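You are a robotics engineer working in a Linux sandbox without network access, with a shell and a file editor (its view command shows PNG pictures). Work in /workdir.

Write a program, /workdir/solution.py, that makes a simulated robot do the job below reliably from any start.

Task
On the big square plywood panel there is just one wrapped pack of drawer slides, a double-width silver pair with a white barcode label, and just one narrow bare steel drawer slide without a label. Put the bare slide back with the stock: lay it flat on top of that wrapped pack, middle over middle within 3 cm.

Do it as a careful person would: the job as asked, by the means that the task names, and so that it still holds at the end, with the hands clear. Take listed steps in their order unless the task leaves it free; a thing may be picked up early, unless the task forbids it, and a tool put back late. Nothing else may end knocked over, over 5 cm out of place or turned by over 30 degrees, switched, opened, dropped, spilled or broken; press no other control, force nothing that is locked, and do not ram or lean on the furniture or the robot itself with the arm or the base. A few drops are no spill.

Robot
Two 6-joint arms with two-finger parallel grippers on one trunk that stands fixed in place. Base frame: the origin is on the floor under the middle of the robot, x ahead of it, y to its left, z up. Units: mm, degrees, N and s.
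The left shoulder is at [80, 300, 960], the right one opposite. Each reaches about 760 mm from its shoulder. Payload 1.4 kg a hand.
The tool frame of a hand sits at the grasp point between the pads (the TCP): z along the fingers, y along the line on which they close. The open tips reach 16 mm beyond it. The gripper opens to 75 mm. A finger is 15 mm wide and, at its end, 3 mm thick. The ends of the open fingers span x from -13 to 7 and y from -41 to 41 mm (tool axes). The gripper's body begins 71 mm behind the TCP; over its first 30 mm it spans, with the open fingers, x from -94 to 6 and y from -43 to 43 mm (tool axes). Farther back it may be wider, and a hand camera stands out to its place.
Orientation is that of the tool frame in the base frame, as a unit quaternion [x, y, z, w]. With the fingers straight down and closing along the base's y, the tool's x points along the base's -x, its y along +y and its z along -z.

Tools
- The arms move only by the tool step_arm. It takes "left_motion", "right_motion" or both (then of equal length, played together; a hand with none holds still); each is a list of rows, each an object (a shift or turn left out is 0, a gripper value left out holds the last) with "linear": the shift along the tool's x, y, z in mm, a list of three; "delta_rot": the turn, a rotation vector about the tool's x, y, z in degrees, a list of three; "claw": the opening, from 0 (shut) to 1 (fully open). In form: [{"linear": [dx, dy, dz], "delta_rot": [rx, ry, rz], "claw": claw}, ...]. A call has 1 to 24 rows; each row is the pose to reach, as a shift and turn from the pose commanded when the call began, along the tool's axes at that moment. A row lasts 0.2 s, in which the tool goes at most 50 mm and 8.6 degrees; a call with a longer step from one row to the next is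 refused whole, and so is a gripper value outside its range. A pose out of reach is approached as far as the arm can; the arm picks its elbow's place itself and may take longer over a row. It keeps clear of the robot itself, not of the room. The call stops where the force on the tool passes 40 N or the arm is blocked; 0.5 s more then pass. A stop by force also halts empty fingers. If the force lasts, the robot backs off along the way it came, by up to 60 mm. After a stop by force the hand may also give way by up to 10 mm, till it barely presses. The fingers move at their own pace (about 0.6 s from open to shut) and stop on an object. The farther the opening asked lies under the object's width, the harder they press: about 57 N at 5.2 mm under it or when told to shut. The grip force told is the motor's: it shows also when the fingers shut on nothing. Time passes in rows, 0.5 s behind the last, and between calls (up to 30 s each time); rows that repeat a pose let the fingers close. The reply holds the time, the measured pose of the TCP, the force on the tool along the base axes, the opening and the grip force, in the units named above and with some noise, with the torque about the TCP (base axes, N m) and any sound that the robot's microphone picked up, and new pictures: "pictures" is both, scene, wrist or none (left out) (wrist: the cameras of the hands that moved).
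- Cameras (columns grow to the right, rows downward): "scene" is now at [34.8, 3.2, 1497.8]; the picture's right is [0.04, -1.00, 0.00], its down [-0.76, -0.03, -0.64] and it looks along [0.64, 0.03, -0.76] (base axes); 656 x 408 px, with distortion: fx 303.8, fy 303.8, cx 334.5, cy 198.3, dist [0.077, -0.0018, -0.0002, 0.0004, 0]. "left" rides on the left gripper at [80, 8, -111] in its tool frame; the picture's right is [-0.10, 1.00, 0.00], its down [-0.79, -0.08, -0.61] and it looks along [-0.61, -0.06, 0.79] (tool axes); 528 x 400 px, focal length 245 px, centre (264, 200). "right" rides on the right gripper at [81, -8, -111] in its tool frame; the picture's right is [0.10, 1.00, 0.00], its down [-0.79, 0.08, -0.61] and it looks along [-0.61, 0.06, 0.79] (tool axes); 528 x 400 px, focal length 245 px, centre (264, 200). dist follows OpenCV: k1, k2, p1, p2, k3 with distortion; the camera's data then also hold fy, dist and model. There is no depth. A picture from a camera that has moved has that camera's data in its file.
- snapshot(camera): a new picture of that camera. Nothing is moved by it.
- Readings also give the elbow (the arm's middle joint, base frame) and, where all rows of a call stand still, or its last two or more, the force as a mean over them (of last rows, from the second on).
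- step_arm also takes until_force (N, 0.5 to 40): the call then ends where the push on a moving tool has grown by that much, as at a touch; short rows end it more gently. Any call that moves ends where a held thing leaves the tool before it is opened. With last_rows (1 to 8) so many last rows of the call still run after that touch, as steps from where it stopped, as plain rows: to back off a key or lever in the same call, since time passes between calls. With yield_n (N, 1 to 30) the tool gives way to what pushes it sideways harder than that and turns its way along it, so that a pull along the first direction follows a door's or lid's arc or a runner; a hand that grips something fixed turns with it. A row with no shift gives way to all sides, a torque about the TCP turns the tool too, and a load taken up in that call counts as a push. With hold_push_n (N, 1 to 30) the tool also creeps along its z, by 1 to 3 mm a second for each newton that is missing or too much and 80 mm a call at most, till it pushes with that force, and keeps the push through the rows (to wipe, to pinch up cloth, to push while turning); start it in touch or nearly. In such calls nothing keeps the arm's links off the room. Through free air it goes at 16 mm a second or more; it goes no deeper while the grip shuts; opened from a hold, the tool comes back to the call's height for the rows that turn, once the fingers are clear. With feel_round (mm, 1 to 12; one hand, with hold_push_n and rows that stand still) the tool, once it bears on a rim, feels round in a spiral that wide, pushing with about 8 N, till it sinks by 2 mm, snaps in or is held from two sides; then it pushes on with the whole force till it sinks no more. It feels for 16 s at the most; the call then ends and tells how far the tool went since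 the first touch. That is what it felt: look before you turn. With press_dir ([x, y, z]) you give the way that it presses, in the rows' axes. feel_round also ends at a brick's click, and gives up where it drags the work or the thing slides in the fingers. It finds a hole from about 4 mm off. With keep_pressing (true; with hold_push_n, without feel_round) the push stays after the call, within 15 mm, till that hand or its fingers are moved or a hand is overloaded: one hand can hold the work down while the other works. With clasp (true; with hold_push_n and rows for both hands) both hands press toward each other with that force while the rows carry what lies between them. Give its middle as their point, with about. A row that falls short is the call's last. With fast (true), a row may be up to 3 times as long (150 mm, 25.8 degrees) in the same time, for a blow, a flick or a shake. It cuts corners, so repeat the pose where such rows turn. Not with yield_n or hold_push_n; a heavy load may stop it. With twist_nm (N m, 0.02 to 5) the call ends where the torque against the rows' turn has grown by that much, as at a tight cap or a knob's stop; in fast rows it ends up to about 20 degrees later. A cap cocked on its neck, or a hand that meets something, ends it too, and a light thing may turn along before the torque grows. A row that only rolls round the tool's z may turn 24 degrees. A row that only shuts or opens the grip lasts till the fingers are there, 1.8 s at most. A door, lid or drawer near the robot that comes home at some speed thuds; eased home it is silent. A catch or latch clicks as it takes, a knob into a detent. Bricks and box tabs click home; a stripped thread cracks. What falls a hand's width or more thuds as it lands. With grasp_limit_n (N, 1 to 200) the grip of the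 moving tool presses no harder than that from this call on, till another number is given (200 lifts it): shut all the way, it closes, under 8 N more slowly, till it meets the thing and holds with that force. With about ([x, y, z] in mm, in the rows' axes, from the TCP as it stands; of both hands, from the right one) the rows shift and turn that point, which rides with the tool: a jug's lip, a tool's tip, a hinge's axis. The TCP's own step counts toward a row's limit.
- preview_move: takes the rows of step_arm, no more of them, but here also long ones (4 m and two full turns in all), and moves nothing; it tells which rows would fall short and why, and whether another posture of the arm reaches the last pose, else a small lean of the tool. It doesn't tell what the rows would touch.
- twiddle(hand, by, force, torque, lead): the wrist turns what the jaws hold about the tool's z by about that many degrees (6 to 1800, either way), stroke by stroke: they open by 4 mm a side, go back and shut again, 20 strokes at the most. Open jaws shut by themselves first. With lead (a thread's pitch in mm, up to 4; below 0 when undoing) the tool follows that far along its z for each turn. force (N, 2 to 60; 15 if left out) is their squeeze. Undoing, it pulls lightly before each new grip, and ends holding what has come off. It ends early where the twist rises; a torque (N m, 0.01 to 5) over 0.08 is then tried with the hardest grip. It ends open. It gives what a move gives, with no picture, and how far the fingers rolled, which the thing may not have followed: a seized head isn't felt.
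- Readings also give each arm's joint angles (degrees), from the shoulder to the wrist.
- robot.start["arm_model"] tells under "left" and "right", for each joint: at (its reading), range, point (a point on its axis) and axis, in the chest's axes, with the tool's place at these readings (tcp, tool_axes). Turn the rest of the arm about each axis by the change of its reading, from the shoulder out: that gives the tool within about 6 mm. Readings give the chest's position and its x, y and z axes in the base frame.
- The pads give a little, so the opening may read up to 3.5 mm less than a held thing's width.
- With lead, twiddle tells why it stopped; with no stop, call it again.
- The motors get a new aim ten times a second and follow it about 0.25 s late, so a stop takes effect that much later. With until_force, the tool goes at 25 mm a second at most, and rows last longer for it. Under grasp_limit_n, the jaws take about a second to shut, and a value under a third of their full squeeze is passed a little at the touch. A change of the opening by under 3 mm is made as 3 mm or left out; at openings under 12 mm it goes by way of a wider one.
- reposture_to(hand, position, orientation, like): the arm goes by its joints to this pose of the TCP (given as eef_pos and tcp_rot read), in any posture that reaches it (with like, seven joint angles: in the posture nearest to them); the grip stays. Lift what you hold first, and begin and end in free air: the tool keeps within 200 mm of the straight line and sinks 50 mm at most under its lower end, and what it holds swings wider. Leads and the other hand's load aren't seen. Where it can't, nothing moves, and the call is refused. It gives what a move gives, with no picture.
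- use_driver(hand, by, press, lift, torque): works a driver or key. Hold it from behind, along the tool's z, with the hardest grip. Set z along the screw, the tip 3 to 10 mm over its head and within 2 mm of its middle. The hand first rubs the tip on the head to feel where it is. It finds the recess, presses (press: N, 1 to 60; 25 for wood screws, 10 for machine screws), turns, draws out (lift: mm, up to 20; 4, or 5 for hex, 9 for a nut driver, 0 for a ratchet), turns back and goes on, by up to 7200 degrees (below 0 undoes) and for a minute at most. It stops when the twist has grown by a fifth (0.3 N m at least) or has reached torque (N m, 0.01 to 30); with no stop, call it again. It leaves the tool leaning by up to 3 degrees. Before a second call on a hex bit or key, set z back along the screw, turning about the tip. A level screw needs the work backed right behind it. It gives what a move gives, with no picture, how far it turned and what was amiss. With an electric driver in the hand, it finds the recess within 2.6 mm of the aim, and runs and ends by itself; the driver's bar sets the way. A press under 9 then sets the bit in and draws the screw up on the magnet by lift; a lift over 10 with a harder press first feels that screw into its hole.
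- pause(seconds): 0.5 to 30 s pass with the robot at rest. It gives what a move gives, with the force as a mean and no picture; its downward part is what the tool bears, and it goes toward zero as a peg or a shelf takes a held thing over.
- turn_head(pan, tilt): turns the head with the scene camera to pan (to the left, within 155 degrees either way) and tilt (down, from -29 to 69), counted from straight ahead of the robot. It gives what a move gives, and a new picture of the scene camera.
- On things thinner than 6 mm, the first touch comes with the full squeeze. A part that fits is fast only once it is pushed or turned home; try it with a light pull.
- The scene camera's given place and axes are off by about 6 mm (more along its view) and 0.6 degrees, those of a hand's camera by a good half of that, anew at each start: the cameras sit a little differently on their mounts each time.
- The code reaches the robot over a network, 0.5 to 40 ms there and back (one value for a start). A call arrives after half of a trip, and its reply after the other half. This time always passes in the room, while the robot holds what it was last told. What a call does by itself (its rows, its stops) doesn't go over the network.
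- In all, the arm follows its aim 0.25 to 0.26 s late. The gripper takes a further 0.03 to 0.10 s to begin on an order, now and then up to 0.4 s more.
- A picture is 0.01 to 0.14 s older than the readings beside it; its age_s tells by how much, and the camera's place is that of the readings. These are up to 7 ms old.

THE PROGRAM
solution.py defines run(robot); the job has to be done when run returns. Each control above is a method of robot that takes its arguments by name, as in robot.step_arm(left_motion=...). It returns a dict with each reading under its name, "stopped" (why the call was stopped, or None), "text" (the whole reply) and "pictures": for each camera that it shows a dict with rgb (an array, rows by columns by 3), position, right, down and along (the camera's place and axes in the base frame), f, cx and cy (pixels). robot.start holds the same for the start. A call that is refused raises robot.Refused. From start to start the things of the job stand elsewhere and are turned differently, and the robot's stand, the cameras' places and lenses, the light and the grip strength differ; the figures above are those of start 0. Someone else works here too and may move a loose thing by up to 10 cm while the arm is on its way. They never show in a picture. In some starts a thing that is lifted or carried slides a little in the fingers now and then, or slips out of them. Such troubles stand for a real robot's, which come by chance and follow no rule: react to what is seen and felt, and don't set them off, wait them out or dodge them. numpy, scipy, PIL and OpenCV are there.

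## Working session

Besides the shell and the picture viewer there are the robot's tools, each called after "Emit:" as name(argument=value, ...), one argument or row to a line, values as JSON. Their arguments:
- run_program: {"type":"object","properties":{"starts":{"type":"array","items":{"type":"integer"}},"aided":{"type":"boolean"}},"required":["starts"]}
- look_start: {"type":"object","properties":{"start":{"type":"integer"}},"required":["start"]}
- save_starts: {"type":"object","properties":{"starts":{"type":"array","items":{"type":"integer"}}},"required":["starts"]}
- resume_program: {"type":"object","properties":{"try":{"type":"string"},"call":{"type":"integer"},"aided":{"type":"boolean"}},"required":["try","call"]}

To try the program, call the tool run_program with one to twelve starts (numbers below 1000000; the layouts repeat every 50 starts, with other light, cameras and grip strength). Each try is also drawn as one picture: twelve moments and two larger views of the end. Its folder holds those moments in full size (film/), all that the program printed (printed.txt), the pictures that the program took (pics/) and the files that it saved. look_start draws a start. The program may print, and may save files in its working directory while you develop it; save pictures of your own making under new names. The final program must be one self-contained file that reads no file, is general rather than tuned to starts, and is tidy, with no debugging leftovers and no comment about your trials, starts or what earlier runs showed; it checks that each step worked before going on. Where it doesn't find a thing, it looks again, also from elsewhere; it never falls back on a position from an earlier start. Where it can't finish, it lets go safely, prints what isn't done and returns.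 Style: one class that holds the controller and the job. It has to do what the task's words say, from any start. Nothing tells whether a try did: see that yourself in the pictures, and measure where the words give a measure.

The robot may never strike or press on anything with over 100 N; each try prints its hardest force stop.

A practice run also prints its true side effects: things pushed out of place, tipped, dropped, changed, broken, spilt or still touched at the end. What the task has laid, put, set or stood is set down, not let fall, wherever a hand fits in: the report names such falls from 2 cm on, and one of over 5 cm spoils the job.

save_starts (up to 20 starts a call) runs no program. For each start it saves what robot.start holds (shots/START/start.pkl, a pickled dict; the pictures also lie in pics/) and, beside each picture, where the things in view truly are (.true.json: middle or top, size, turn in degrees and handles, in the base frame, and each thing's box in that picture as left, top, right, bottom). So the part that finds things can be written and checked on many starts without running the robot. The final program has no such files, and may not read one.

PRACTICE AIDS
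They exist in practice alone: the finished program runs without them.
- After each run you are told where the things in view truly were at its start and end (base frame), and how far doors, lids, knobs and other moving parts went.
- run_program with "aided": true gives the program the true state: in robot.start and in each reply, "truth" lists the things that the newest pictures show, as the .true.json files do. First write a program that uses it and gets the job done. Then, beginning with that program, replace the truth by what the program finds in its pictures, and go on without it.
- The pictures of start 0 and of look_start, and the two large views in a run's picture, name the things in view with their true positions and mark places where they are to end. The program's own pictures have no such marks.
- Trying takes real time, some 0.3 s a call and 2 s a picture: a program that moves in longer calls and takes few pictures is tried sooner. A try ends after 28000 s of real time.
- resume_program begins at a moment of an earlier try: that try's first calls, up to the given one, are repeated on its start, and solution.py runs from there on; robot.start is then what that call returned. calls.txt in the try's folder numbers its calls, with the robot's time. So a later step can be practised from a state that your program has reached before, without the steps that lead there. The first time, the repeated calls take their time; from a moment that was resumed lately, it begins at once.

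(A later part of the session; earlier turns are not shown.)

```bash
cd /workdir/src; cat c9.py d1.py d6.py v3.py lg.py res.py fuzz.py
```

```text
from vt import *
L=load(sys.argv[1]);j=new(L);n=0
for i,(t,r,x) in enumerate(L):
    if t=='hover' and not x['grip'][3]:
        n+=1
        if n not in eval(sys.argv[2]): continue
        g,b=x['grip'],x['bar'];print('--',i,g,b,tr(r,'drawer slide'))
        for t2,r2,x2 in L[i:i+9]:
            j.reply=r2;print('  ',t2,j.bar_reading(g,b)-b,r2[g[0]+'_force'],r2[g[0]+'_joint angles'],r2['stopped'])
            if t2=='dragged' or r2['stopped']: break
from vt import *
def T(r):
    t=[q for q in r.get('truth',[]) if q['name']=='drawer slide']
    return t[0] if t else None
for run in runs(sys.argv[1:]):
    L=load(run);j=new(L)
    for i,(t,r,x) in enumerate(L):
        if t=='hover' and not x['grip'][3]:
            g,b=x['grip'],x['bar'];t0=T(r);sl=x['slide'];j.pack=x['pack']
            ks=[k for k in range(i+1,min(i+12,len(L))) if L[k][0]=='dragged']
            ss=[k for k in range(i+1,len(L)) if L[k][0]=='survey']
            if not ks or not ss or t0 is None: continue
            t1=T(L[ss[0]][1])
            rd=[]
            for k in range(i,ks[0]+1):
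                j.reply=L[k][1];rd.append(j.bar_reading(g,b)-b)
            rd=np.array(rd);n=j.unit(sl[3]+90);n=n*np.sign(n@rd[-1,:2])
            k0=max(k for k in range(len(rd)) if np.linalg.norm(rd[k,:2]-rd[1,:2])<9)
            mv=(np.array(t1['centre'][:2])-t0['centre'][:2])@n
            land=(rd[k0,:2]+b[:2]-t0['centre'][:2])@n
            print(run[4:],g[0][0],f"z{t0['centre'][2]:.0f} t{t0['tilt']:2} gap{j.clearance(sl):4.0f} roll{b[4]:4.0f} skew{j.wrap(b[3]-sl[3],180):4.0f} land{land:4.0f} z0{rd[k0,2]:5.1f} z1{rd[-1,2]:5.1f} went{(rd[-1,:2]-rd[k0,:2])@n:4.0f} moved{mv:4.0f} dyaw{j.wrap(t1['yaw']-t0['yaw'],180):4.0f} dir{n} F0 {L[i+k0][1][g[0]+'_force']} F1 {L[ks[0]][1][g[0]+'_force']}")
from vt import *
run=sys.argv[1];L=load(run);j=new(L)
for i,(t,r,x) in enumerate(L):
    if t=='grip':
        g,b=x['grip'],x['bar'];h=g[0];print('--',run,g,b,'pack',x['pack'][:4])
        k0=max(k for k in range(i) if L[k][0]=='hover')
        print('   true',tr(L[k0][1],'drawer slide'),tr(L[k0][1],'wrapped drawer slide pack'))
        for t2,r2,x2 in L[i:i+9]:
            if t2=='reposture_to': break
            j.reply=r2;tt=[(q['centre'],q['tilt'],q['foot_top_z']) for q in r2.get('truth',[]) if q['name']=='drawer slide'] if r2.get('pictures') else ''
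            print('  ',t2[:5],r2['clock'],j.bar_reading(g,b),r2[h+'_force'],r2[h+'_grip_width'],np.array(r2[h+'_joint angles'])[[1,3,4]],(r2['stopped'] or '')[:20],tt,[l[:60] for l in r2['text'].split('\n') if 'sound' in l or 'reach' in l or 'heard' in l])
from vt import *
ims=[]
for a in sys.argv[1:]:
    run,tag,k=(a.split(':')+['survey','0'][len(a.split(':'))-1:])[:3]
    L=load(run);j=new(L);n=-1
    for t,r,x in L:
        j.reply=r
        if t==tag: n+=1
        if t=='survey' or (t==tag and n==int(k)):
            v=j.read_scene()
            if t=='survey':
                try: j.locate(v)
                except RuntimeError as e: print(e)
        if t==tag and n==int(k): break
    E=j.slide_evidence(v) if tag=='survey' else v['steel']
    print(a,j.pack,j.slide,getattr(j,'match',None),tr(r,'drawer slide'),tr(r,'wrapped drawer slide pack'))
    rgb=v['rgb'][...,::-1].copy();rgb[~v['open'],0]//=2
    for b,sz in((j.slide,SLIDE_SIZE),(j.pack,PACK_SIZE)):
        if b is not None:
            m=j.covered(v,b,sz,0).astype(np.uint8);rgb[(cv2.dilate(m,np.ones((3,3)))-m)>0]=(0,0,255)
    Ec=cv2.applyColorMap(((E+1)*127).astype(np.uint8),cv2.COLORMAP_TURBO)
    if tag!='survey': Ec[v['steel']*j.surveyed['steel']<-0.5]=(255,0,255)
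    ims+=[label(rgb[40:300,30:630],a),Ec[40:300,30:630]]
montage(ims,2 if len(ims)<13 else 4,'/workdir/pics/m.png',1.1 if len(ims)<13 else 0.8)
import pickle,sys,numpy as np
sys.path.insert(0,'/workdir/src')
np.set_printoptions(precision=1,suppress=True,linewidth=200)
def load(run):
    L=pickle.load(open(f'/workdir/runs/{run}/log.pkl','rb'))
    for a,b in zip(L,L[1:]):
        if 'clock' not in b[1]: b[1]={**a[1],**b[1]}
    return L
if __name__=='__main__':
    L=load(sys.argv[1]);h=sys.argv[2]
    for i in range(int(sys.argv[3]),int(sys.argv[4])+1):
        tag,r,x=L[i]
        t=[(q['centre'],q['yaw'],q['tilt']) for q in r.get('truth',[]) if q['name']=='drawer slide'] if r.get('pictures') else ''
        print(i,tag,r['clock'],r[h+'_eef_pos'],r[h+'_joint angles'],'F',r[h+'_force'],r[h+'_grip_width'],r['stopped'],t,[l for l in r['text'].split('\n') if 'sound' in l or 'reach' in l or 'heard' in l])


def run(robot):
    spy = Spy(robot)
    job = Dev(spy)
    for tag, reply, x in pickle.load(open("/workdir/runs/RUN/log.pkl", "rb"))[:CALL]:
        if tag == "survey":
            job.reply = reply
            job.locate(job.read_scene())
    job.reply = robot.start
    print("RESUMED")
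    try:
        job.work()
    finally:
        pickle.dump(spy.log, open("log.pkl", "wb"))
import sys,json,pickle,time,traceback
sys.path.insert(0,'/workdir')
from solution import *
from multiprocessing import Pool
np.set_printoptions(precision=0,suppress=True,linewidth=200)
E=json.load(open('/workdir/edges.json'));E.update({'2':512,'25':515,'27':385,'36':330,'1':320,'9':320,'33':380,'37':520})
class Robot:
    Refused=type('Refused',(Exception,),{})
    def __init__(s,start):
        s.start=start;s.r={k:v for k,v in start.items() if k!='pictures'};s.r.update(stopped=None,text='')
    def step_arm(s,pictures=None,**kw):
        (k,rows),=kw.items();h=k.split('_')[0]
        assert 1<=len(rows)<=24
        p=np.array(s.r[h+'_eef_pos']);R=Rotation.from_quat(s.r[h+'_tcp_rot']);lp,lr=np.zeros(3),Rotation.identity()
        for row in rows:
            q,r=np.array(row['linear']),Rotation.from_rotvec(row['delta_rot'],degrees=True)
            assert np.linalg.norm(q-lp)<=50 and np.degrees((lr.inv()*r).magnitude())<=8.6 and np.isfinite(q).all();lp,lr=q,r
            s.low=min(getattr(s,'low',1e9),(p+R.apply(q))[2])
        s.r=dict(s.r);s.r.pop('pictures',None)
        s.r[h+'_eef_pos']=p+R.apply(lp);s.r[h+'_tcp_rot']=(R*lr).as_quat()
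        if 'claw' in rows[-1]: s.r[h+'_grip_width']=max(45,75*rows[-1]['claw'])
        if pictures: s.r['pictures']={'scene':1}
        return s.r
    def reposture_to(s,hand,position,orientation,like):
        s.r=dict(s.r);s.r[hand+'_eef_pos']=position;s.r[hand+'_tcp_rot']=orientation;return s.r
class J(SlideStacker):
    def disturbed(s,carried=None): s.reply['pictures']['scene'];return False
    def sight_slide(s,*a): pass
    def touch_down(s,grip,bar,**o): s.move(grip,bar,-1.0);return bar.copy()
    def lay(s,grip,start,goal):
        w=s.route(grip,start,goal);st=s.bar_strain(grip,w).max()
        super().lay(grip,start,goal);s.log.append(f'lay{start[4]:.0f}/{goal[4]:.0f}'+(f' st{st:.1f}' if st>1.3 else '')+(f' skew{s.wrap(goal[3]-s.pack[3],180):.0f}' if abs(s.wrap(goal[3]-s.pack[3],180))>5 else ''));s.fin=True
    def shift(s,grip,start,goal): super().shift(grip,start,goal);s.log.append('shift');s.place(goal[:2])
    def drag(s,way):
        if not super().drag(way): return False
        s.log.append("drag");s.place(s.slide[:2]+way);return True
    def place(s,xy):
        s.slide=s.slide.copy();s.slide[:2]=xy;s.slide[2]=PACK_TOP if s.pack_gap(s.slide[None,:2])==0 else PANEL_Z
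def one(a):
    n,k=a;rng=np.random.default_rng(n*100+k+int(sys.argv[2]))
    j=J(Robot(pickle.load(open(f'/workdir/shots/{n}/start.pkl','rb'))));j.log=[];j.fin=False
    t=json.load(open(f'/workdir/shots/{n}/pics/000_scene.true.json'))['things']
    j.slide=np.array([*t[0]['centre'][:2],932,t[0]['yaw'],0,0]);j.pack=np.array([*t[1]['centre'][:2],932,t[1]['yaw'],0,0]);j.edge=(E[str(n)],0)
    tape=[q for q in t if 'tape' in q['name']]
    if tape: j.obstacles=np.array(tape[0]['centre'][:2])+np.array([[x,y] for x in(-25,0,25) for y in(-35,0,35)])
    mode=sys.argv[1]
    if mode=='drop':
        f=rng.choice([rng.uniform(0.1,1),rng.uniform(0.6,1),1]);dy=j.wrap(j.pack[3]-j.slide[3],180)
        j.slide[3]+=dy*f+rng.normal()*4;j.place(j.slide[:2]+f*(j.pack-j.slide)[:2]+rng.normal(size=2)*8)
    else:
        s0,p0=j.slide.copy(),j.pack.copy()
        for _ in range(500):
            j.slide,j.pack=s0.copy(),p0.copy();b=j.slide if k%2 else j.pack
            b[:2]+=rng.uniform(40,100)*j.unit(rng.uniform(0,360));b[3]+=rng.normal()*5
            if j.clearance(j.slide)>10 and j.inside_edge(j.slide)>22 and j.gap(b,j.obstacles,500,93)>10 and j.pack[0]<815: break
    head=f'{n} {k} S{j.slide[:4]} P{j.pack[[0,1,3]]} gap{j.clearance(j.slide):.0f}';t0=time.time()
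    try:
        for r in range(10):
            for h in SIDES: j.park(h)
            if not j.advance(): j.log.append('DEADEND');break
            if j.fin: break
        else: j.log.append('LOOP')
    except Exception as e:
        j.log.append('EXC '+repr(e)+('' if isinstance(e,RuntimeError) else traceback.format_exc()))
    return head+' '+' '.join(j.log)+(f' at{j.slide[:4]}' if not j.fin else ''),j.fin,len(j.log)
if __name__=='__main__':
    ns=eval(sys.argv[4]) if len(sys.argv)>4 else range(40)
    with Pool(2) as p: res=p.map(one,[(n,k) for n in ns for k in range(int(sys.argv[3]))],1)
    for o,f,l in res:
        if not f or l>4 or ' st' in o or 'skew' in o: print(o)
    print(sum(f for _,f,_ in res),len(res),np.bincount([l for _,_,l in res]))
```

```bash
cd /workdir/src; python c9.py 025_start162 '[1,2,8]'; python c9.py 025_start153 '[1,2,3]'; python c9.py 025_start152 '[1,2,3,4,5,6]'; python c9.py 025_start166 '[3,4,5]'
```

```text
-- 11 ('right', -20, 0, 0.0) [ 536.3 -105.6  945.   -90.6    6.     0. ] [ 528. -111.   90.]
   hover [-0.6  0.2 42.   0.3  5.9 -0.1] [3.6, 0.0, 1.4] [12.3, 38.5, 0.0, 54.1, 71.4, 73.1, 102.9] None
   step_arm [-8.1  0.9 11.6  0.1 -0.5 -0.4] [-6.7, -1.1, -3.3] [12.1, 43.0, 0.0, 52.4, 74.8, 72.0, 103.1] None
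   step_arm [-9.4  0.1 -1.2  0.1 -1.1  0.3] [6.1, 1.3, 5.2] [11.8, 42.7, 0.0, 55.9, 72.0, 71.3, 102.9] None
   step_arm [-9.7  1.5 -2.   0.1 -0.6  0.7] [8.1, 0.0, 9.2] [11.9, 42.0, 0.0, 57.5, 70.6, 70.9, 103.0] None
   step_arm [-9.6  1.3 -2.1  0.2 -0.6  0.9] [3.0, -0.1, 6.1] [11.8, 42.0, 0.0, 57.5, 70.6, 70.8, 102.9] None
   step_arm [-9.8  0.9 -3.8  0.1 -0.9  0.5] [-2.8, -1.1, 8.3] [11.9, 42.2, 0.0, 57.6, 70.6, 71.1, 103.1] None
   step_arm [-14.8   1.3  -2.2  -1.3   4.2   1.8] [8.2, -0.5, 7.4] [12.2, 34.2, 0.0, 71.7, 58.9, 71.4, 104.9] None
   dragged [-42.4  -1.6  -4.8  -1.6   4.    0.8] [8.4, -0.8, 6.7] [13.0, 27.6, 0.0, 81.9, 55.2, 72.6, 105.9] None
-- 98 ('left', -5, 0, 0.0) [ 778.5  127.2  960.  -121.6   63.     0. ] [768. 117.  58.]
   hover [-11.8  -0.2  41.2  -0.    2.    0.1] [0.0, -0.2, 0.0] [14.2, 55.3, 0.0, 48.8, 11.2, 79.2, -97.5] None
   step_arm [-1.5 -5.8 14.8  0.2 -0.1 -0.1] [-13.7, 3.2, -0.8] [14.6, 61.6, 0.0, 41.2, 14.7, 79.9, -97.7] None
   step_arm [-1.1 -6.4  1.3  0.1 -0.5 -0.3] [-3.4, 0.7, 3.4] [14.6, 62.2, 0.0, 42.6, 13.0, 79.9, -97.7] None
   step_arm [ 1.6 -7.1  1.4  0.1  1.   0.2] [6.1, -1.8, 2.2] [14.6, 62.2, 0.0, 44.0, 10.1, 79.9, -97.7] None
   step_arm [ 1.6 -7.2  1.4  0.1  1.   0.3] [2.4, -1.1, 2.9] [14.6, 62.2, 0.0, 44.0, 10.1, 79.9, -97.7] None
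   step_arm [ 4.4 -7.1  7.2  0.1  2.5  1.2] [-0.7, 0.8, -0.3] [14.6, 62.0, 0.0, 44.6, 8.0, 80.1, -98.1] stopped in row 4 (left hand): the arm was blocked (hand on something outside); the commanded pose is now the measured one
-- 176 ('left', 0, 0, 0.0) [ 779.   126.   960.  -121.6   66.     0. ] [770. 119.  58.]
   hover [-2.9 -4.4 40.6  0.1  3.8 -0.2] [-7.1, 2.8, -0.4] [12.7, 57.3, 0.0, 49.2, 4.8, 72.2, -96.5] None
   step_arm [-2.2 -6.7 15.8  0.  -0.2 -0.3] [-6.3, 1.6, 0.1] [13.0, 60.5, 0.0, 45.0, 9.8, 73.0, -97.5] None
   step_arm [-2.  -7.3  1.9 -0.  -0.5 -0.2] [1.6, 0.1, 2.3] [13.1, 61.1, 0.0, 46.8, 7.9, 73.1, -97.6] None
   step_arm [-0.3 -7.6  1.8 -0.   0.5 -0.1] [-1.5, 0.8, 2.8] [13.1, 61.1, 0.0, 47.7, 5.8, 73.1, -97.7] None
   step_arm [-0.3 -7.3  2.  -0.   0.5 -0.1] [-1.2, 0.4, 2.7] [13.1, 61.1, 0.0, 47.7, 5.9, 73.1, -97.7] None
   step_arm [ 1.9 -7.4  6.9  0.1  1.5  0.7] [-0.4, 0.3, 0.0] [13.0, 61.1, 0.0, 47.6, 4.8, 73.2, -98.0] stopped in row 4 (left hand): the arm was blocked (hand on something outside); the commanded pose is now the measured one
-- 27 ('right', 0, 0, 0.0) [732.8 -42.9 947.  -79.5  60.    0. ] [691. -49. 100.]
   hover [-1.6  0.  45.9 -0.   2.1 -0.2] [-8.0, -3.6, -0.8] [19.9, 54.7, 0.0, 49.1, 14.3, 98.4, 94.2] None
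   step_arm [-0.4  0.7 18.4  0.2  0.4 -0.2] [-2.6, -0.3, 1.5] [19.8, 56.9, 0.0, 49.5, 13.6, 98.0, 94.4] None
   step_arm [-2.8 -0.6 -7.5  0.  -1.4 -0.4] [-0.6, -1.1, 2.1] [19.8, 57.9, 0.0, 51.8, 12.1, 98.0, 94.5] None
   step_arm [ -0.4   0.6 -13.1   0.1  -0.2  -0.2] [-0.5, -0.1, 2.4] [19.8, 58.2, 0.0, 53.8, 8.5, 98.0, 94.5] None
   step_arm [  1.3   1.2 -13.3   0.1   1.1  -0. ] [-0.2, 0.4, 3.9] [19.8, 58.2, 0.0, 54.9, 6.1, 98.0, 94.5] None
   step_arm [  1.1   1.7 -13.    0.1   1.1  -0. ] [-2.2, -1.3, 1.4] [19.8, 58.2, 0.0, 54.9, 6.1, 98.0, 94.5] None
   step_arm [-25.7  -5.5 -16.3  -0.2   2.    0.7] [9.2, 3.4, 1.8] [20.1, 50.3, 0.0, 71.4, -3.4, 98.4, 95.2] None
   step_arm [-22.2  -5.  -10.4  -0.4   3.7   1.2] [0.7, 0.9, -0.6] [20.0, 50.4, 0.0, 71.6, -5.4, 98.3, 95.5] stopped in row 4 (right hand): the arm was blocked (hand on something outside); the commanded pose is now the measured one
-- 43 ('right', 0, 0, 0.0) [731.5 -48.3 947.  -80.3  60.    0. ] [682. -51. 100.]
   hover [-0.1  0.8 44.1  0.3  2.4  0. ] [-3.1, -0.8, 0.7] [19.5, 53.9, 0.0, 51.0, 13.1, 98.6, 94.5] None
   step_arm [-3.9 -0.6 20.  -0.1  0.3  0. ] [0.2, -0.6, 1.7] [19.6, 54.3, 0.0, 54.0, 11.8, 98.6, 95.0] None
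   step_arm [-8.2 -1.3 -7.   0.2 -1.9 -0.3] [0.3, 0.0, 1.5] [19.6, 55.3, 0.0, 56.2, 10.8, 98.3, 94.9] None
   step_arm [ -7.8  -1.1 -18.4   0.2  -1.7  -0.2] [0.7, 0.9, 2.5] [19.6, 55.8, 0.0, 58.1, 8.1, 98.3, 94.9] None
   step_arm [ -6.8  -0.4 -19.    0.2  -0.8  -0. ] [-6.0, -2.2, 4.4] [19.6, 55.9, 0.0, 58.8, 6.5, 98.3, 94.9] None
   step_arm [ -6.9  -0.3 -18.9   0.2  -0.8  -0. ] [-5.4, -2.1, 4.9] [19.6, 55.9, 0.0, 58.8, 6.5, 98.3, 94.9] None
   step_arm [-28.6  -5.5 -17.8  -0.2   2.1   0.7] [8.9, 3.3, 0.6] [19.9, 49.1, 0.0, 74.1, -4.8, 98.8, 95.5] None
   step_arm [-24.8  -5.1 -10.   -0.4   4.4   1.2] [2.3, 0.1, -0.4] [19.9, 48.9, 0.0, 74.9, -7.9, 99.1, 95.7] stopped in row 4 (right hand): the arm was blocked (hand on something outside); the commanded pose is now the measured one
-- 59 ('right', -5, 0, 0.0) [666.9 -59.9 945.  -82.4  42.    0. ] [664. -54.  97.]
   hover [-4.6 -0.8 43.4 -0.1  2.1 -0.1] [-2.8, -1.1, 1.2] [19.0, 46.7, 0.0, 50.4, 38.6, 93.1, 98.2] None
   step_arm [-1.8  1.  16.7 -0.2  0.1 -0.1] [-5.4, -2.1, 0.9] [19.0, 49.4, 0.0, 50.4, 38.0, 92.9, 98.5] None
   step_arm [-5.3 -0.6 -8.6 -0.2 -1.4 -0.4] [5.9, 2.2, 2.1] [19.0, 49.8, 0.0, 54.2, 35.3, 92.8, 98.4] None
   step_arm [  0.6   1.3 -10.9  -0.1   0.5  -0. ] [1.4, 0.8, 3.2] [18.9, 49.6, 0.0, 56.6, 31.1, 92.7, 98.4] None
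   step_arm [  3.9   2.6 -11.6  -0.1   1.7   0.3] [0.4, 0.7, 3.0] [18.9, 49.5, 0.0, 57.8, 28.6, 92.7, 98.4] None
   step_arm [  4.1   2.6 -11.4  -0.1   1.7   0.3] [-5.2, -1.5, 0.4] [18.9, 49.6, 0.0, 57.6, 28.8, 92.7, 98.4] None
   step_arm [  2.3   1.5 -13.1  -0.2   1.2   0. ] [-4.3, -0.5, 5.6] [18.9, 49.6, 0.0, 57.5, 29.5, 92.9, 98.4] None
   step_arm [-123.9  -22.4  -17.1   -1.9    2.2   -0.1] [7.1, 0.8, 4.3] [22.3, 20.0, 0.0, 106.7, 9.2, 96.7, 101.8] None
   dragged [-135.3  -22.6  -17.1   -3.     2.2   -0.7] [7.8, -0.7, 6.0] [23.5, 18.0, 0.0, 109.4, 8.9, 98.5, 103.1] None
-- 52 ('left', 0, 0, 0.0) [753.5  89.1 960.   81.8 -63.    0. ] [753.  81.  82.]
   hover [-0.1  0.1 40.6 -0.1 -1.9 -0.2] [-9.3, 2.8, -1.7] [15.3, 55.1, 0.0, 48.9, 11.3, 96.4, 92.8] None
   step_arm [-11.6   1.8  -1.2   0.1   1.6  -0.3] [2.8, -1.6, -0.1] [15.4, 54.2, 0.0, 57.1, 7.5, 96.5, 93.4] None
   step_arm [-12.7   2.4  -8.    0.2   1.7  -0.3] [4.8, -2.0, 1.5] [15.4, 54.2, 0.0, 58.5, 6.2, 96.6, 93.3] None
   step_arm [-12.5   1.8 -25.9   0.1   2.2  -0.3] [-3.2, 0.5, 2.3] [15.5, 55.4, 0.0, 59.8, 4.2, 96.6, 93.4] None
   step_arm [-10.3   1.4 -26.7   0.1   0.1  -0. ] [-2.4, 0.3, 3.6] [15.5, 55.4, 0.0, 62.0, -0.1, 96.5, 93.4] None
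   step_arm [-10.2   1.3 -26.8   0.1   0.1  -0. ] [-6.2, 2.1, 3.5] [15.5, 55.4, 0.0, 61.9, -0.1, 96.5, 93.4] None
   step_arm [ -8.4   0.9 -23.5   0.2  -1.3   0.7] [0.1, -0.8, -0.4] [15.4, 55.3, 0.0, 62.8, -2.2, 96.4, 93.9] stopped in row 4 (left hand): the arm was blocked (hand on something outside); the commanded pose is now the measured one
-- 67 ('left', 0, 0, 0.0) [754.6  87.6 960.   81.2 -60.    0. ] [757.  80.  82.]
   hover [-12.2   1.5  43.6  -0.   -2.3  -0.1] [-10.4, 2.8, -1.2] [15.4, 53.2, 0.0, 49.4, 15.4, 95.9, 93.0] None
   step_arm [-8.5 -0.3 15.3 -0.1 -0.2 -0.3] [-2.7, 0.5, 0.6] [15.5, 56.5, 0.0, 47.8, 15.8, 95.9, 93.1] None
   step_arm [-9.7  1.4 -8.9 -0.1  1.6 -0.4] [-9.2, 3.4, 1.0] [15.3, 57.6, 0.0, 49.7, 14.5, 95.8, 93.1] None
   step_arm [-11.1   1.3 -25.4  -0.2   1.8  -0.3] [2.1, -0.3, 2.5] [15.4, 57.7, 0.0, 53.0, 11.2, 95.7, 93.1] None
   step_arm [ -7.7   0.2 -26.2  -0.3   0.1  -0.1] [-5.1, 0.5, 3.1] [15.3, 57.9, 0.0, 54.4, 7.9, 95.5, 93.1] None
   step_arm [ -7.6   0.2 -26.1  -0.3   0.1   0. ] [-7.4, 1.4, 3.4] [15.3, 58.0, 0.0, 54.3, 8.0, 95.5, 93.1] None
   step_arm [ -8.5  -0.6 -28.7  -0.2   0.4   0. ] [-12.5, 4.0, 7.7] [15.4, 58.2, 0.0, 54.3, 8.1, 95.5, 93.3] None
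   step_arm [-141.3   27.2  -43.9    0.7    0.5    0.1] [6.1, -1.8, 3.8] [16.9, 29.6, 0.0, 108.7, -17.5, 97.6, 94.5] None
   dragged [-148.9   26.1  -44.     1.3    0.3   -0.1] [5.4, 0.1, 2.9] [17.6, 28.3, 0.0, 110.9, -18.5, 98.9, 95.1] None
-- 84 ('left', 15, 0, 0.0) [792.8  82.1 947.  -98.5  66.    0. ] [758.  80.  81.]
   hover [-6.8  1.2 40.9  0.2  9.9  0.3] [-7.8, 2.8, -0.6] [18.6, 62.1, 0.0, 49.0, -7.4, 85.0, -87.7] None
   step_arm [-6.3  0.1  7.6 -0.2 -1.1  0.4] [9.0, -2.7, 0.6] [18.5, 70.9, 0.0, 28.4, 15.2, 84.1, -86.2] None
   step_arm [-7.7  0.2 -1.1 -0.1 -0.7  0.3] [-12.4, 3.4, 0.8] [18.5, 69.1, 0.0, 34.5, 10.5, 84.0, -86.1] None
   step_arm [-6.6 -0.7 -1.2 -0.2  0.   0. ] [1.5, -0.4, 3.1] [18.5, 68.7, 0.0, 36.0, 8.4, 84.1, -86.1] None
   step_arm [-6.2 -1.2 -2.  -0.2  0.   0. ] [-15.0, 5.1, 1.2] [18.6, 69.3, 0.0, 35.0, 8.9, 84.1, -86.0] None
   step_arm [-33.5   4.1   3.8  -0.4   3.3  -0.2] [2.3, -0.3, 1.1] [18.9, 56.9, 0.0, 60.9, -7.7, 84.3, -86.3] None
   step_arm [-32.4   6.    4.6  -0.3   3.2   0.3] [1.2, -0.1, 0.0] [18.8, 56.9, 0.0, 60.4, -7.1, 84.3, -86.7] stopped in row 4 (left hand): the arm was blocked (hand on something outside); the commanded pose is now the measured one
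-- 99 ('left', 0, 0, 0.0) [747.7  87.7 960.   82.9 -60.    0. ] [747.  83.  83.]
   hover [-6.2  0.5 47.1  0.  -2.6 -0.2] [0.5, -0.6, 1.9] [16.1, 52.5, 0.0, 50.1, 15.1, 98.1, 94.0] None
   step_arm [-4.8  0.9 18.9 -0.1 -0.5  0. ] [-0.9, 0.5, 2.1] [15.9, 54.6, 0.0, 50.7, 14.5, 97.7, 94.4] None
   step_arm [-7.7  2.3 -8.  -0.   1.5 -0.4] [-0.9, -0.9, 2.3] [15.8, 55.5, 0.0, 53.5, 12.8, 97.6, 94.2] None
   step_arm [ -5.7   1.7 -13.9   0.   -0.   -0.1] [0.3, -0.6, 3.1] [15.9, 55.5, 0.0, 56.2, 8.6, 97.6, 94.3] None
   step_arm [ -3.9   1.3 -15.   -0.   -0.9   0.1] [0.8, 0.0, 4.0] [15.8, 55.7, 0.0, 57.0, 6.6, 97.6, 94.3] None
   step_arm [ -3.7   1.3 -15.1  -0.   -0.9   0.1] [-4.9, 1.6, 2.4] [15.8, 55.8, 0.0, 56.8, 6.7, 97.6, 94.3] None
   step_arm [ -4.4   0.9 -17.7  -0.2  -0.9   0.3] [-9.8, 1.6, 5.4] [15.8, 55.7, 0.0, 57.6, 6.0, 97.3, 94.4] None
   dragged [-145.7   26.1  -43.4    0.6    2.    -0.3] [5.5, -1.4, 3.4] [18.1, 27.5, 0.0, 110.2, -15.1, 99.9, 96.0] None
-- 115 ('left', 0, 0, 0.0) [753.4  90.6 947.   81.  -60.    0. ] [716.  92.  81.]
   hover [-4.7 -0.1 41.4 -0.1 -2.  -0.2] [0.5, -0.1, 0.1] [15.0, 55.5, 0.0, 48.4, 14.2, 95.3, 92.7] None
   step_arm [-13.3   2.8  10.2  -0.    0.8  -0.2] [4.6, -1.8, 0.9] [15.0, 54.8, 0.0, 54.3, 11.9, 95.3, 92.9] None
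   step_arm [-14.5   2.8   0.6   0.    0.9  -0.3] [0.0, 0.6, 2.7] [15.0, 54.8, 0.0, 56.4, 9.8, 95.3, 92.9] None
   step_arm [-12.1   1.8  -0.4  -0.   -0.2  -0.1] [1.0, 0.8, 2.9] [15.0, 55.1, 0.0, 57.1, 7.7, 95.3, 92.9] None
   step_arm [-12.1   1.8  -0.5  -0.   -0.2  -0.1] [-0.7, -0.2, 3.8] [15.0, 55.1, 0.0, 57.0, 7.7, 95.3, 92.9] None
   step_arm [-39.9   7.   -3.1   0.3  -1.5   0.6] [10.2, -2.0, 1.3] [15.3, 47.1, 0.0, 73.6, -2.0, 95.5, 93.7] None
   step_arm [-38.2   7.    1.    0.4  -2.5   1.1] [0.1, -0.2, 0.1] [15.2, 47.0, 0.0, 73.8, -3.2, 95.3, 94.0] stopped in row 4 (left hand): the arm was blocked (hand on something outside); the commanded pose is now the measured one
-- 130 ('left', 0, 0, 0.0) [726.   95.  947.   79.8 -51.    0. ] [687.  97.  81.]
   hover [-14.5  -0.4  44.7   0.   -2.2   0.1] [-6.8, 2.8, -1.0] [15.1, 50.1, 0.0, 50.1, 26.7, 93.8, 93.0] None
   step_arm [-3.1 -1.5 15.8 -0.   0.4  0. ] [-8.2, 2.1, -0.9] [14.9, 57.0, 0.0, 41.9, 30.6, 93.6, 93.0] None
   step_arm [-3.5 -0.4 -0.3  0.   0.9 -0.2] [2.0, -0.7, 3.2] [14.8, 57.1, 0.0, 44.8, 28.1, 93.7, 92.8] None
   step_arm [-0.1 -1.6 -2.   0.  -0.5 -0. ] [2.7, -1.9, 2.9] [14.8, 56.9, 0.0, 46.8, 25.0, 93.7, 92.9] None
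   step_arm [-0.1 -1.4 -2.2  0.2 -0.4 -0.1] [1.2, -0.2, 3.1] [14.8, 56.9, 0.0, 46.7, 25.0, 93.7, 92.9] None
   step_arm [-29.4   4.8 -14.7   0.2  -0.2   0.3] [9.2, -2.9, 1.4] [15.0, 47.8, 0.0, 66.1, 14.9, 93.7, 93.3] None
   step_arm [-30.9   5.  -16.6   0.3  -0.1   0.2] [11.4, -3.0, 5.1] [15.0, 47.6, 0.0, 66.7, 14.7, 93.8, 93.3] None
   dragged [-144.4   30.5  -17.3    1.1    0.4   -0.2] [4.6, 0.8, 3.5] [16.1, 22.6, 0.0, 107.2, -0.2, 95.5, 94.3] None
-- 132 ('left', 15, 0, 0.0) [806.7  73.7 947.   71.8 -66.    0. ] [737.  86.  84.]
   hover [-20.5   2.2  37.8   0.3  -9.4  -0.2] [3.8, -1.9, 0.0] [17.6, 62.7, 0.0, 47.9, -6.1, 104.7, 89.7] None
   step_arm [-19.9   0.6  17.7   0.2   0.1   0.1] [-2.5, 1.1, 0.0] [17.7, 71.3, 0.0, 26.2, 16.7, 104.7, 90.0] None
   step_arm [-18.7  -0.5   7.    0.2  -0.5   0.1] [5.8, -1.4, 2.5] [17.8, 70.6, 0.0, 30.6, 12.3, 104.9, 90.1] None
   step_arm [-16.7   0.1   5.8   0.3  -1.6   0.1] [-7.8, 2.4, 3.3] [17.6, 70.3, 0.0, 32.4, 9.6, 104.8, 90.0] None
   step_arm [-17.    0.5   6.    0.3  -1.1   0.1] [-7.4, 2.2, -0.1] [17.6, 70.6, 0.0, 31.4, 10.9, 104.7, 90.0] None
   step_arm [-50.    3.5  -2.2   0.3  -0.9   0.6] [14.4, -3.6, 0.9] [18.2, 57.7, 0.0, 58.2, -2.4, 105.1, 90.8] None
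   step_arm [-47.6   3.9   2.9   0.8  -2.1   0.8] [2.4, -1.5, 0.8] [18.3, 57.6, 0.0, 58.3, -3.7, 105.5, 91.2] stopped in row 4 (left hand): the arm was blocked (hand on something outside); the commanded pose is now the measured one
-- 147 ('left', 10, 0, 0.0) [788.1  72.8 947.   75.1 -66.    0. ] [720.  90.  76.]
   hover [-20.6   1.6  38.    0.1  -3.6  -0.1] [4.4, -1.7, 1.1] [17.6, 58.5, 0.0, 50.0, 2.0, 102.7, 90.9] None
   step_arm [-25.    2.3  23.1   0.2  -0.9  -0. ] [1.2, 0.2, 2.2] [17.7, 58.7, 0.0, 50.5, 4.1, 102.7, 91.2] None
   step_arm [-26.9   2.1  -2.6   0.2   1.2  -0.1] [1.0, 0.4, 3.3] [17.8, 60.2, 0.0, 51.5, 3.8, 102.8, 91.2] None
   step_arm [-24.8   2.4  -2.9   0.1  -0.3  -0.2] [7.2, -2.4, 2.9] [17.7, 60.2, 0.0, 52.9, 0.8, 102.8, 91.2] None
   step_arm [-25.4   1.7  -3.1   0.1  -0.3  -0.1] [2.7, -1.3, 2.4] [17.8, 60.2, 0.0, 53.0, 0.7, 102.8, 91.2] None
   step_arm [-51.8   9.9  -6.2   0.5  -1.7   0.8] [8.7, -2.3, 0.7] [17.8, 52.2, 0.0, 70.2, -9.8, 102.9, 92.1] None
   step_arm [-53.7  10.2  -8.8   0.4  -1.6   0.6] [9.8, -3.1, 5.7] [17.8, 52.0, 0.0, 71.3, -10.5, 102.9, 91.9] None
   dragged [-167.    40.9   -9.7    0.6   -0.6    0.4] [6.5, -0.7, 4.6] [18.6, 28.8, 0.0, 111.3, -26.4, 103.8, 92.2] None
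-- 223 ('left', 15, 0, 0.0) [ 781.2   54.1  960.  -104.9   66.     0. ] [808.  85.  76.]
   hover [-14.7  -1.5  37.3  -0.    7.6   0.2] [-9.0, 4.6, 0.3] [20.1, 58.5, 0.0, 51.3, -3.6, 80.1, -88.7] None
   step_arm [-13.9  -1.9  16.3   0.2  -0.2   0.1] [-7.2, 2.1, -0.9] [20.1, 63.8, 0.0, 38.3, 11.7, 79.9, -87.8] None
   step_arm [-17.4  -1.3  -9.7   0.1  -2.4   0.2] [8.2, -2.8, 1.6] [20.1, 64.3, 0.0, 41.1, 10.5, 79.9, -87.7] None
   step_arm [-15.2  -2.1 -18.3   0.1  -1.2   0. ] [3.5, -0.8, 3.4] [20.1, 64.5, 0.0, 44.0, 6.2, 79.9, -87.7] None
   step_arm [-13.7  -1.9 -18.9   0.2  -0.1  -0.1] [-0.8, -0.6, 4.0] [20.1, 64.5, 0.0, 45.1, 4.1, 79.8, -87.7] None
   step_arm [-13.9  -2.2 -18.7   0.2  -0.1  -0.1] [1.8, 0.2, 2.9] [20.1, 64.5, 0.0, 45.1, 4.0, 79.9, -87.7] None
   step_arm [-11.2  -2.9 -12.9   0.1   1.5   0.2] [1.7, -0.1, 0.1] [20.1, 64.5, 0.0, 45.3, 2.2, 79.9, -88.1] stopped in row 4 (left hand): the arm was blocked (hand on something outside); the commanded pose is now the measured one
```

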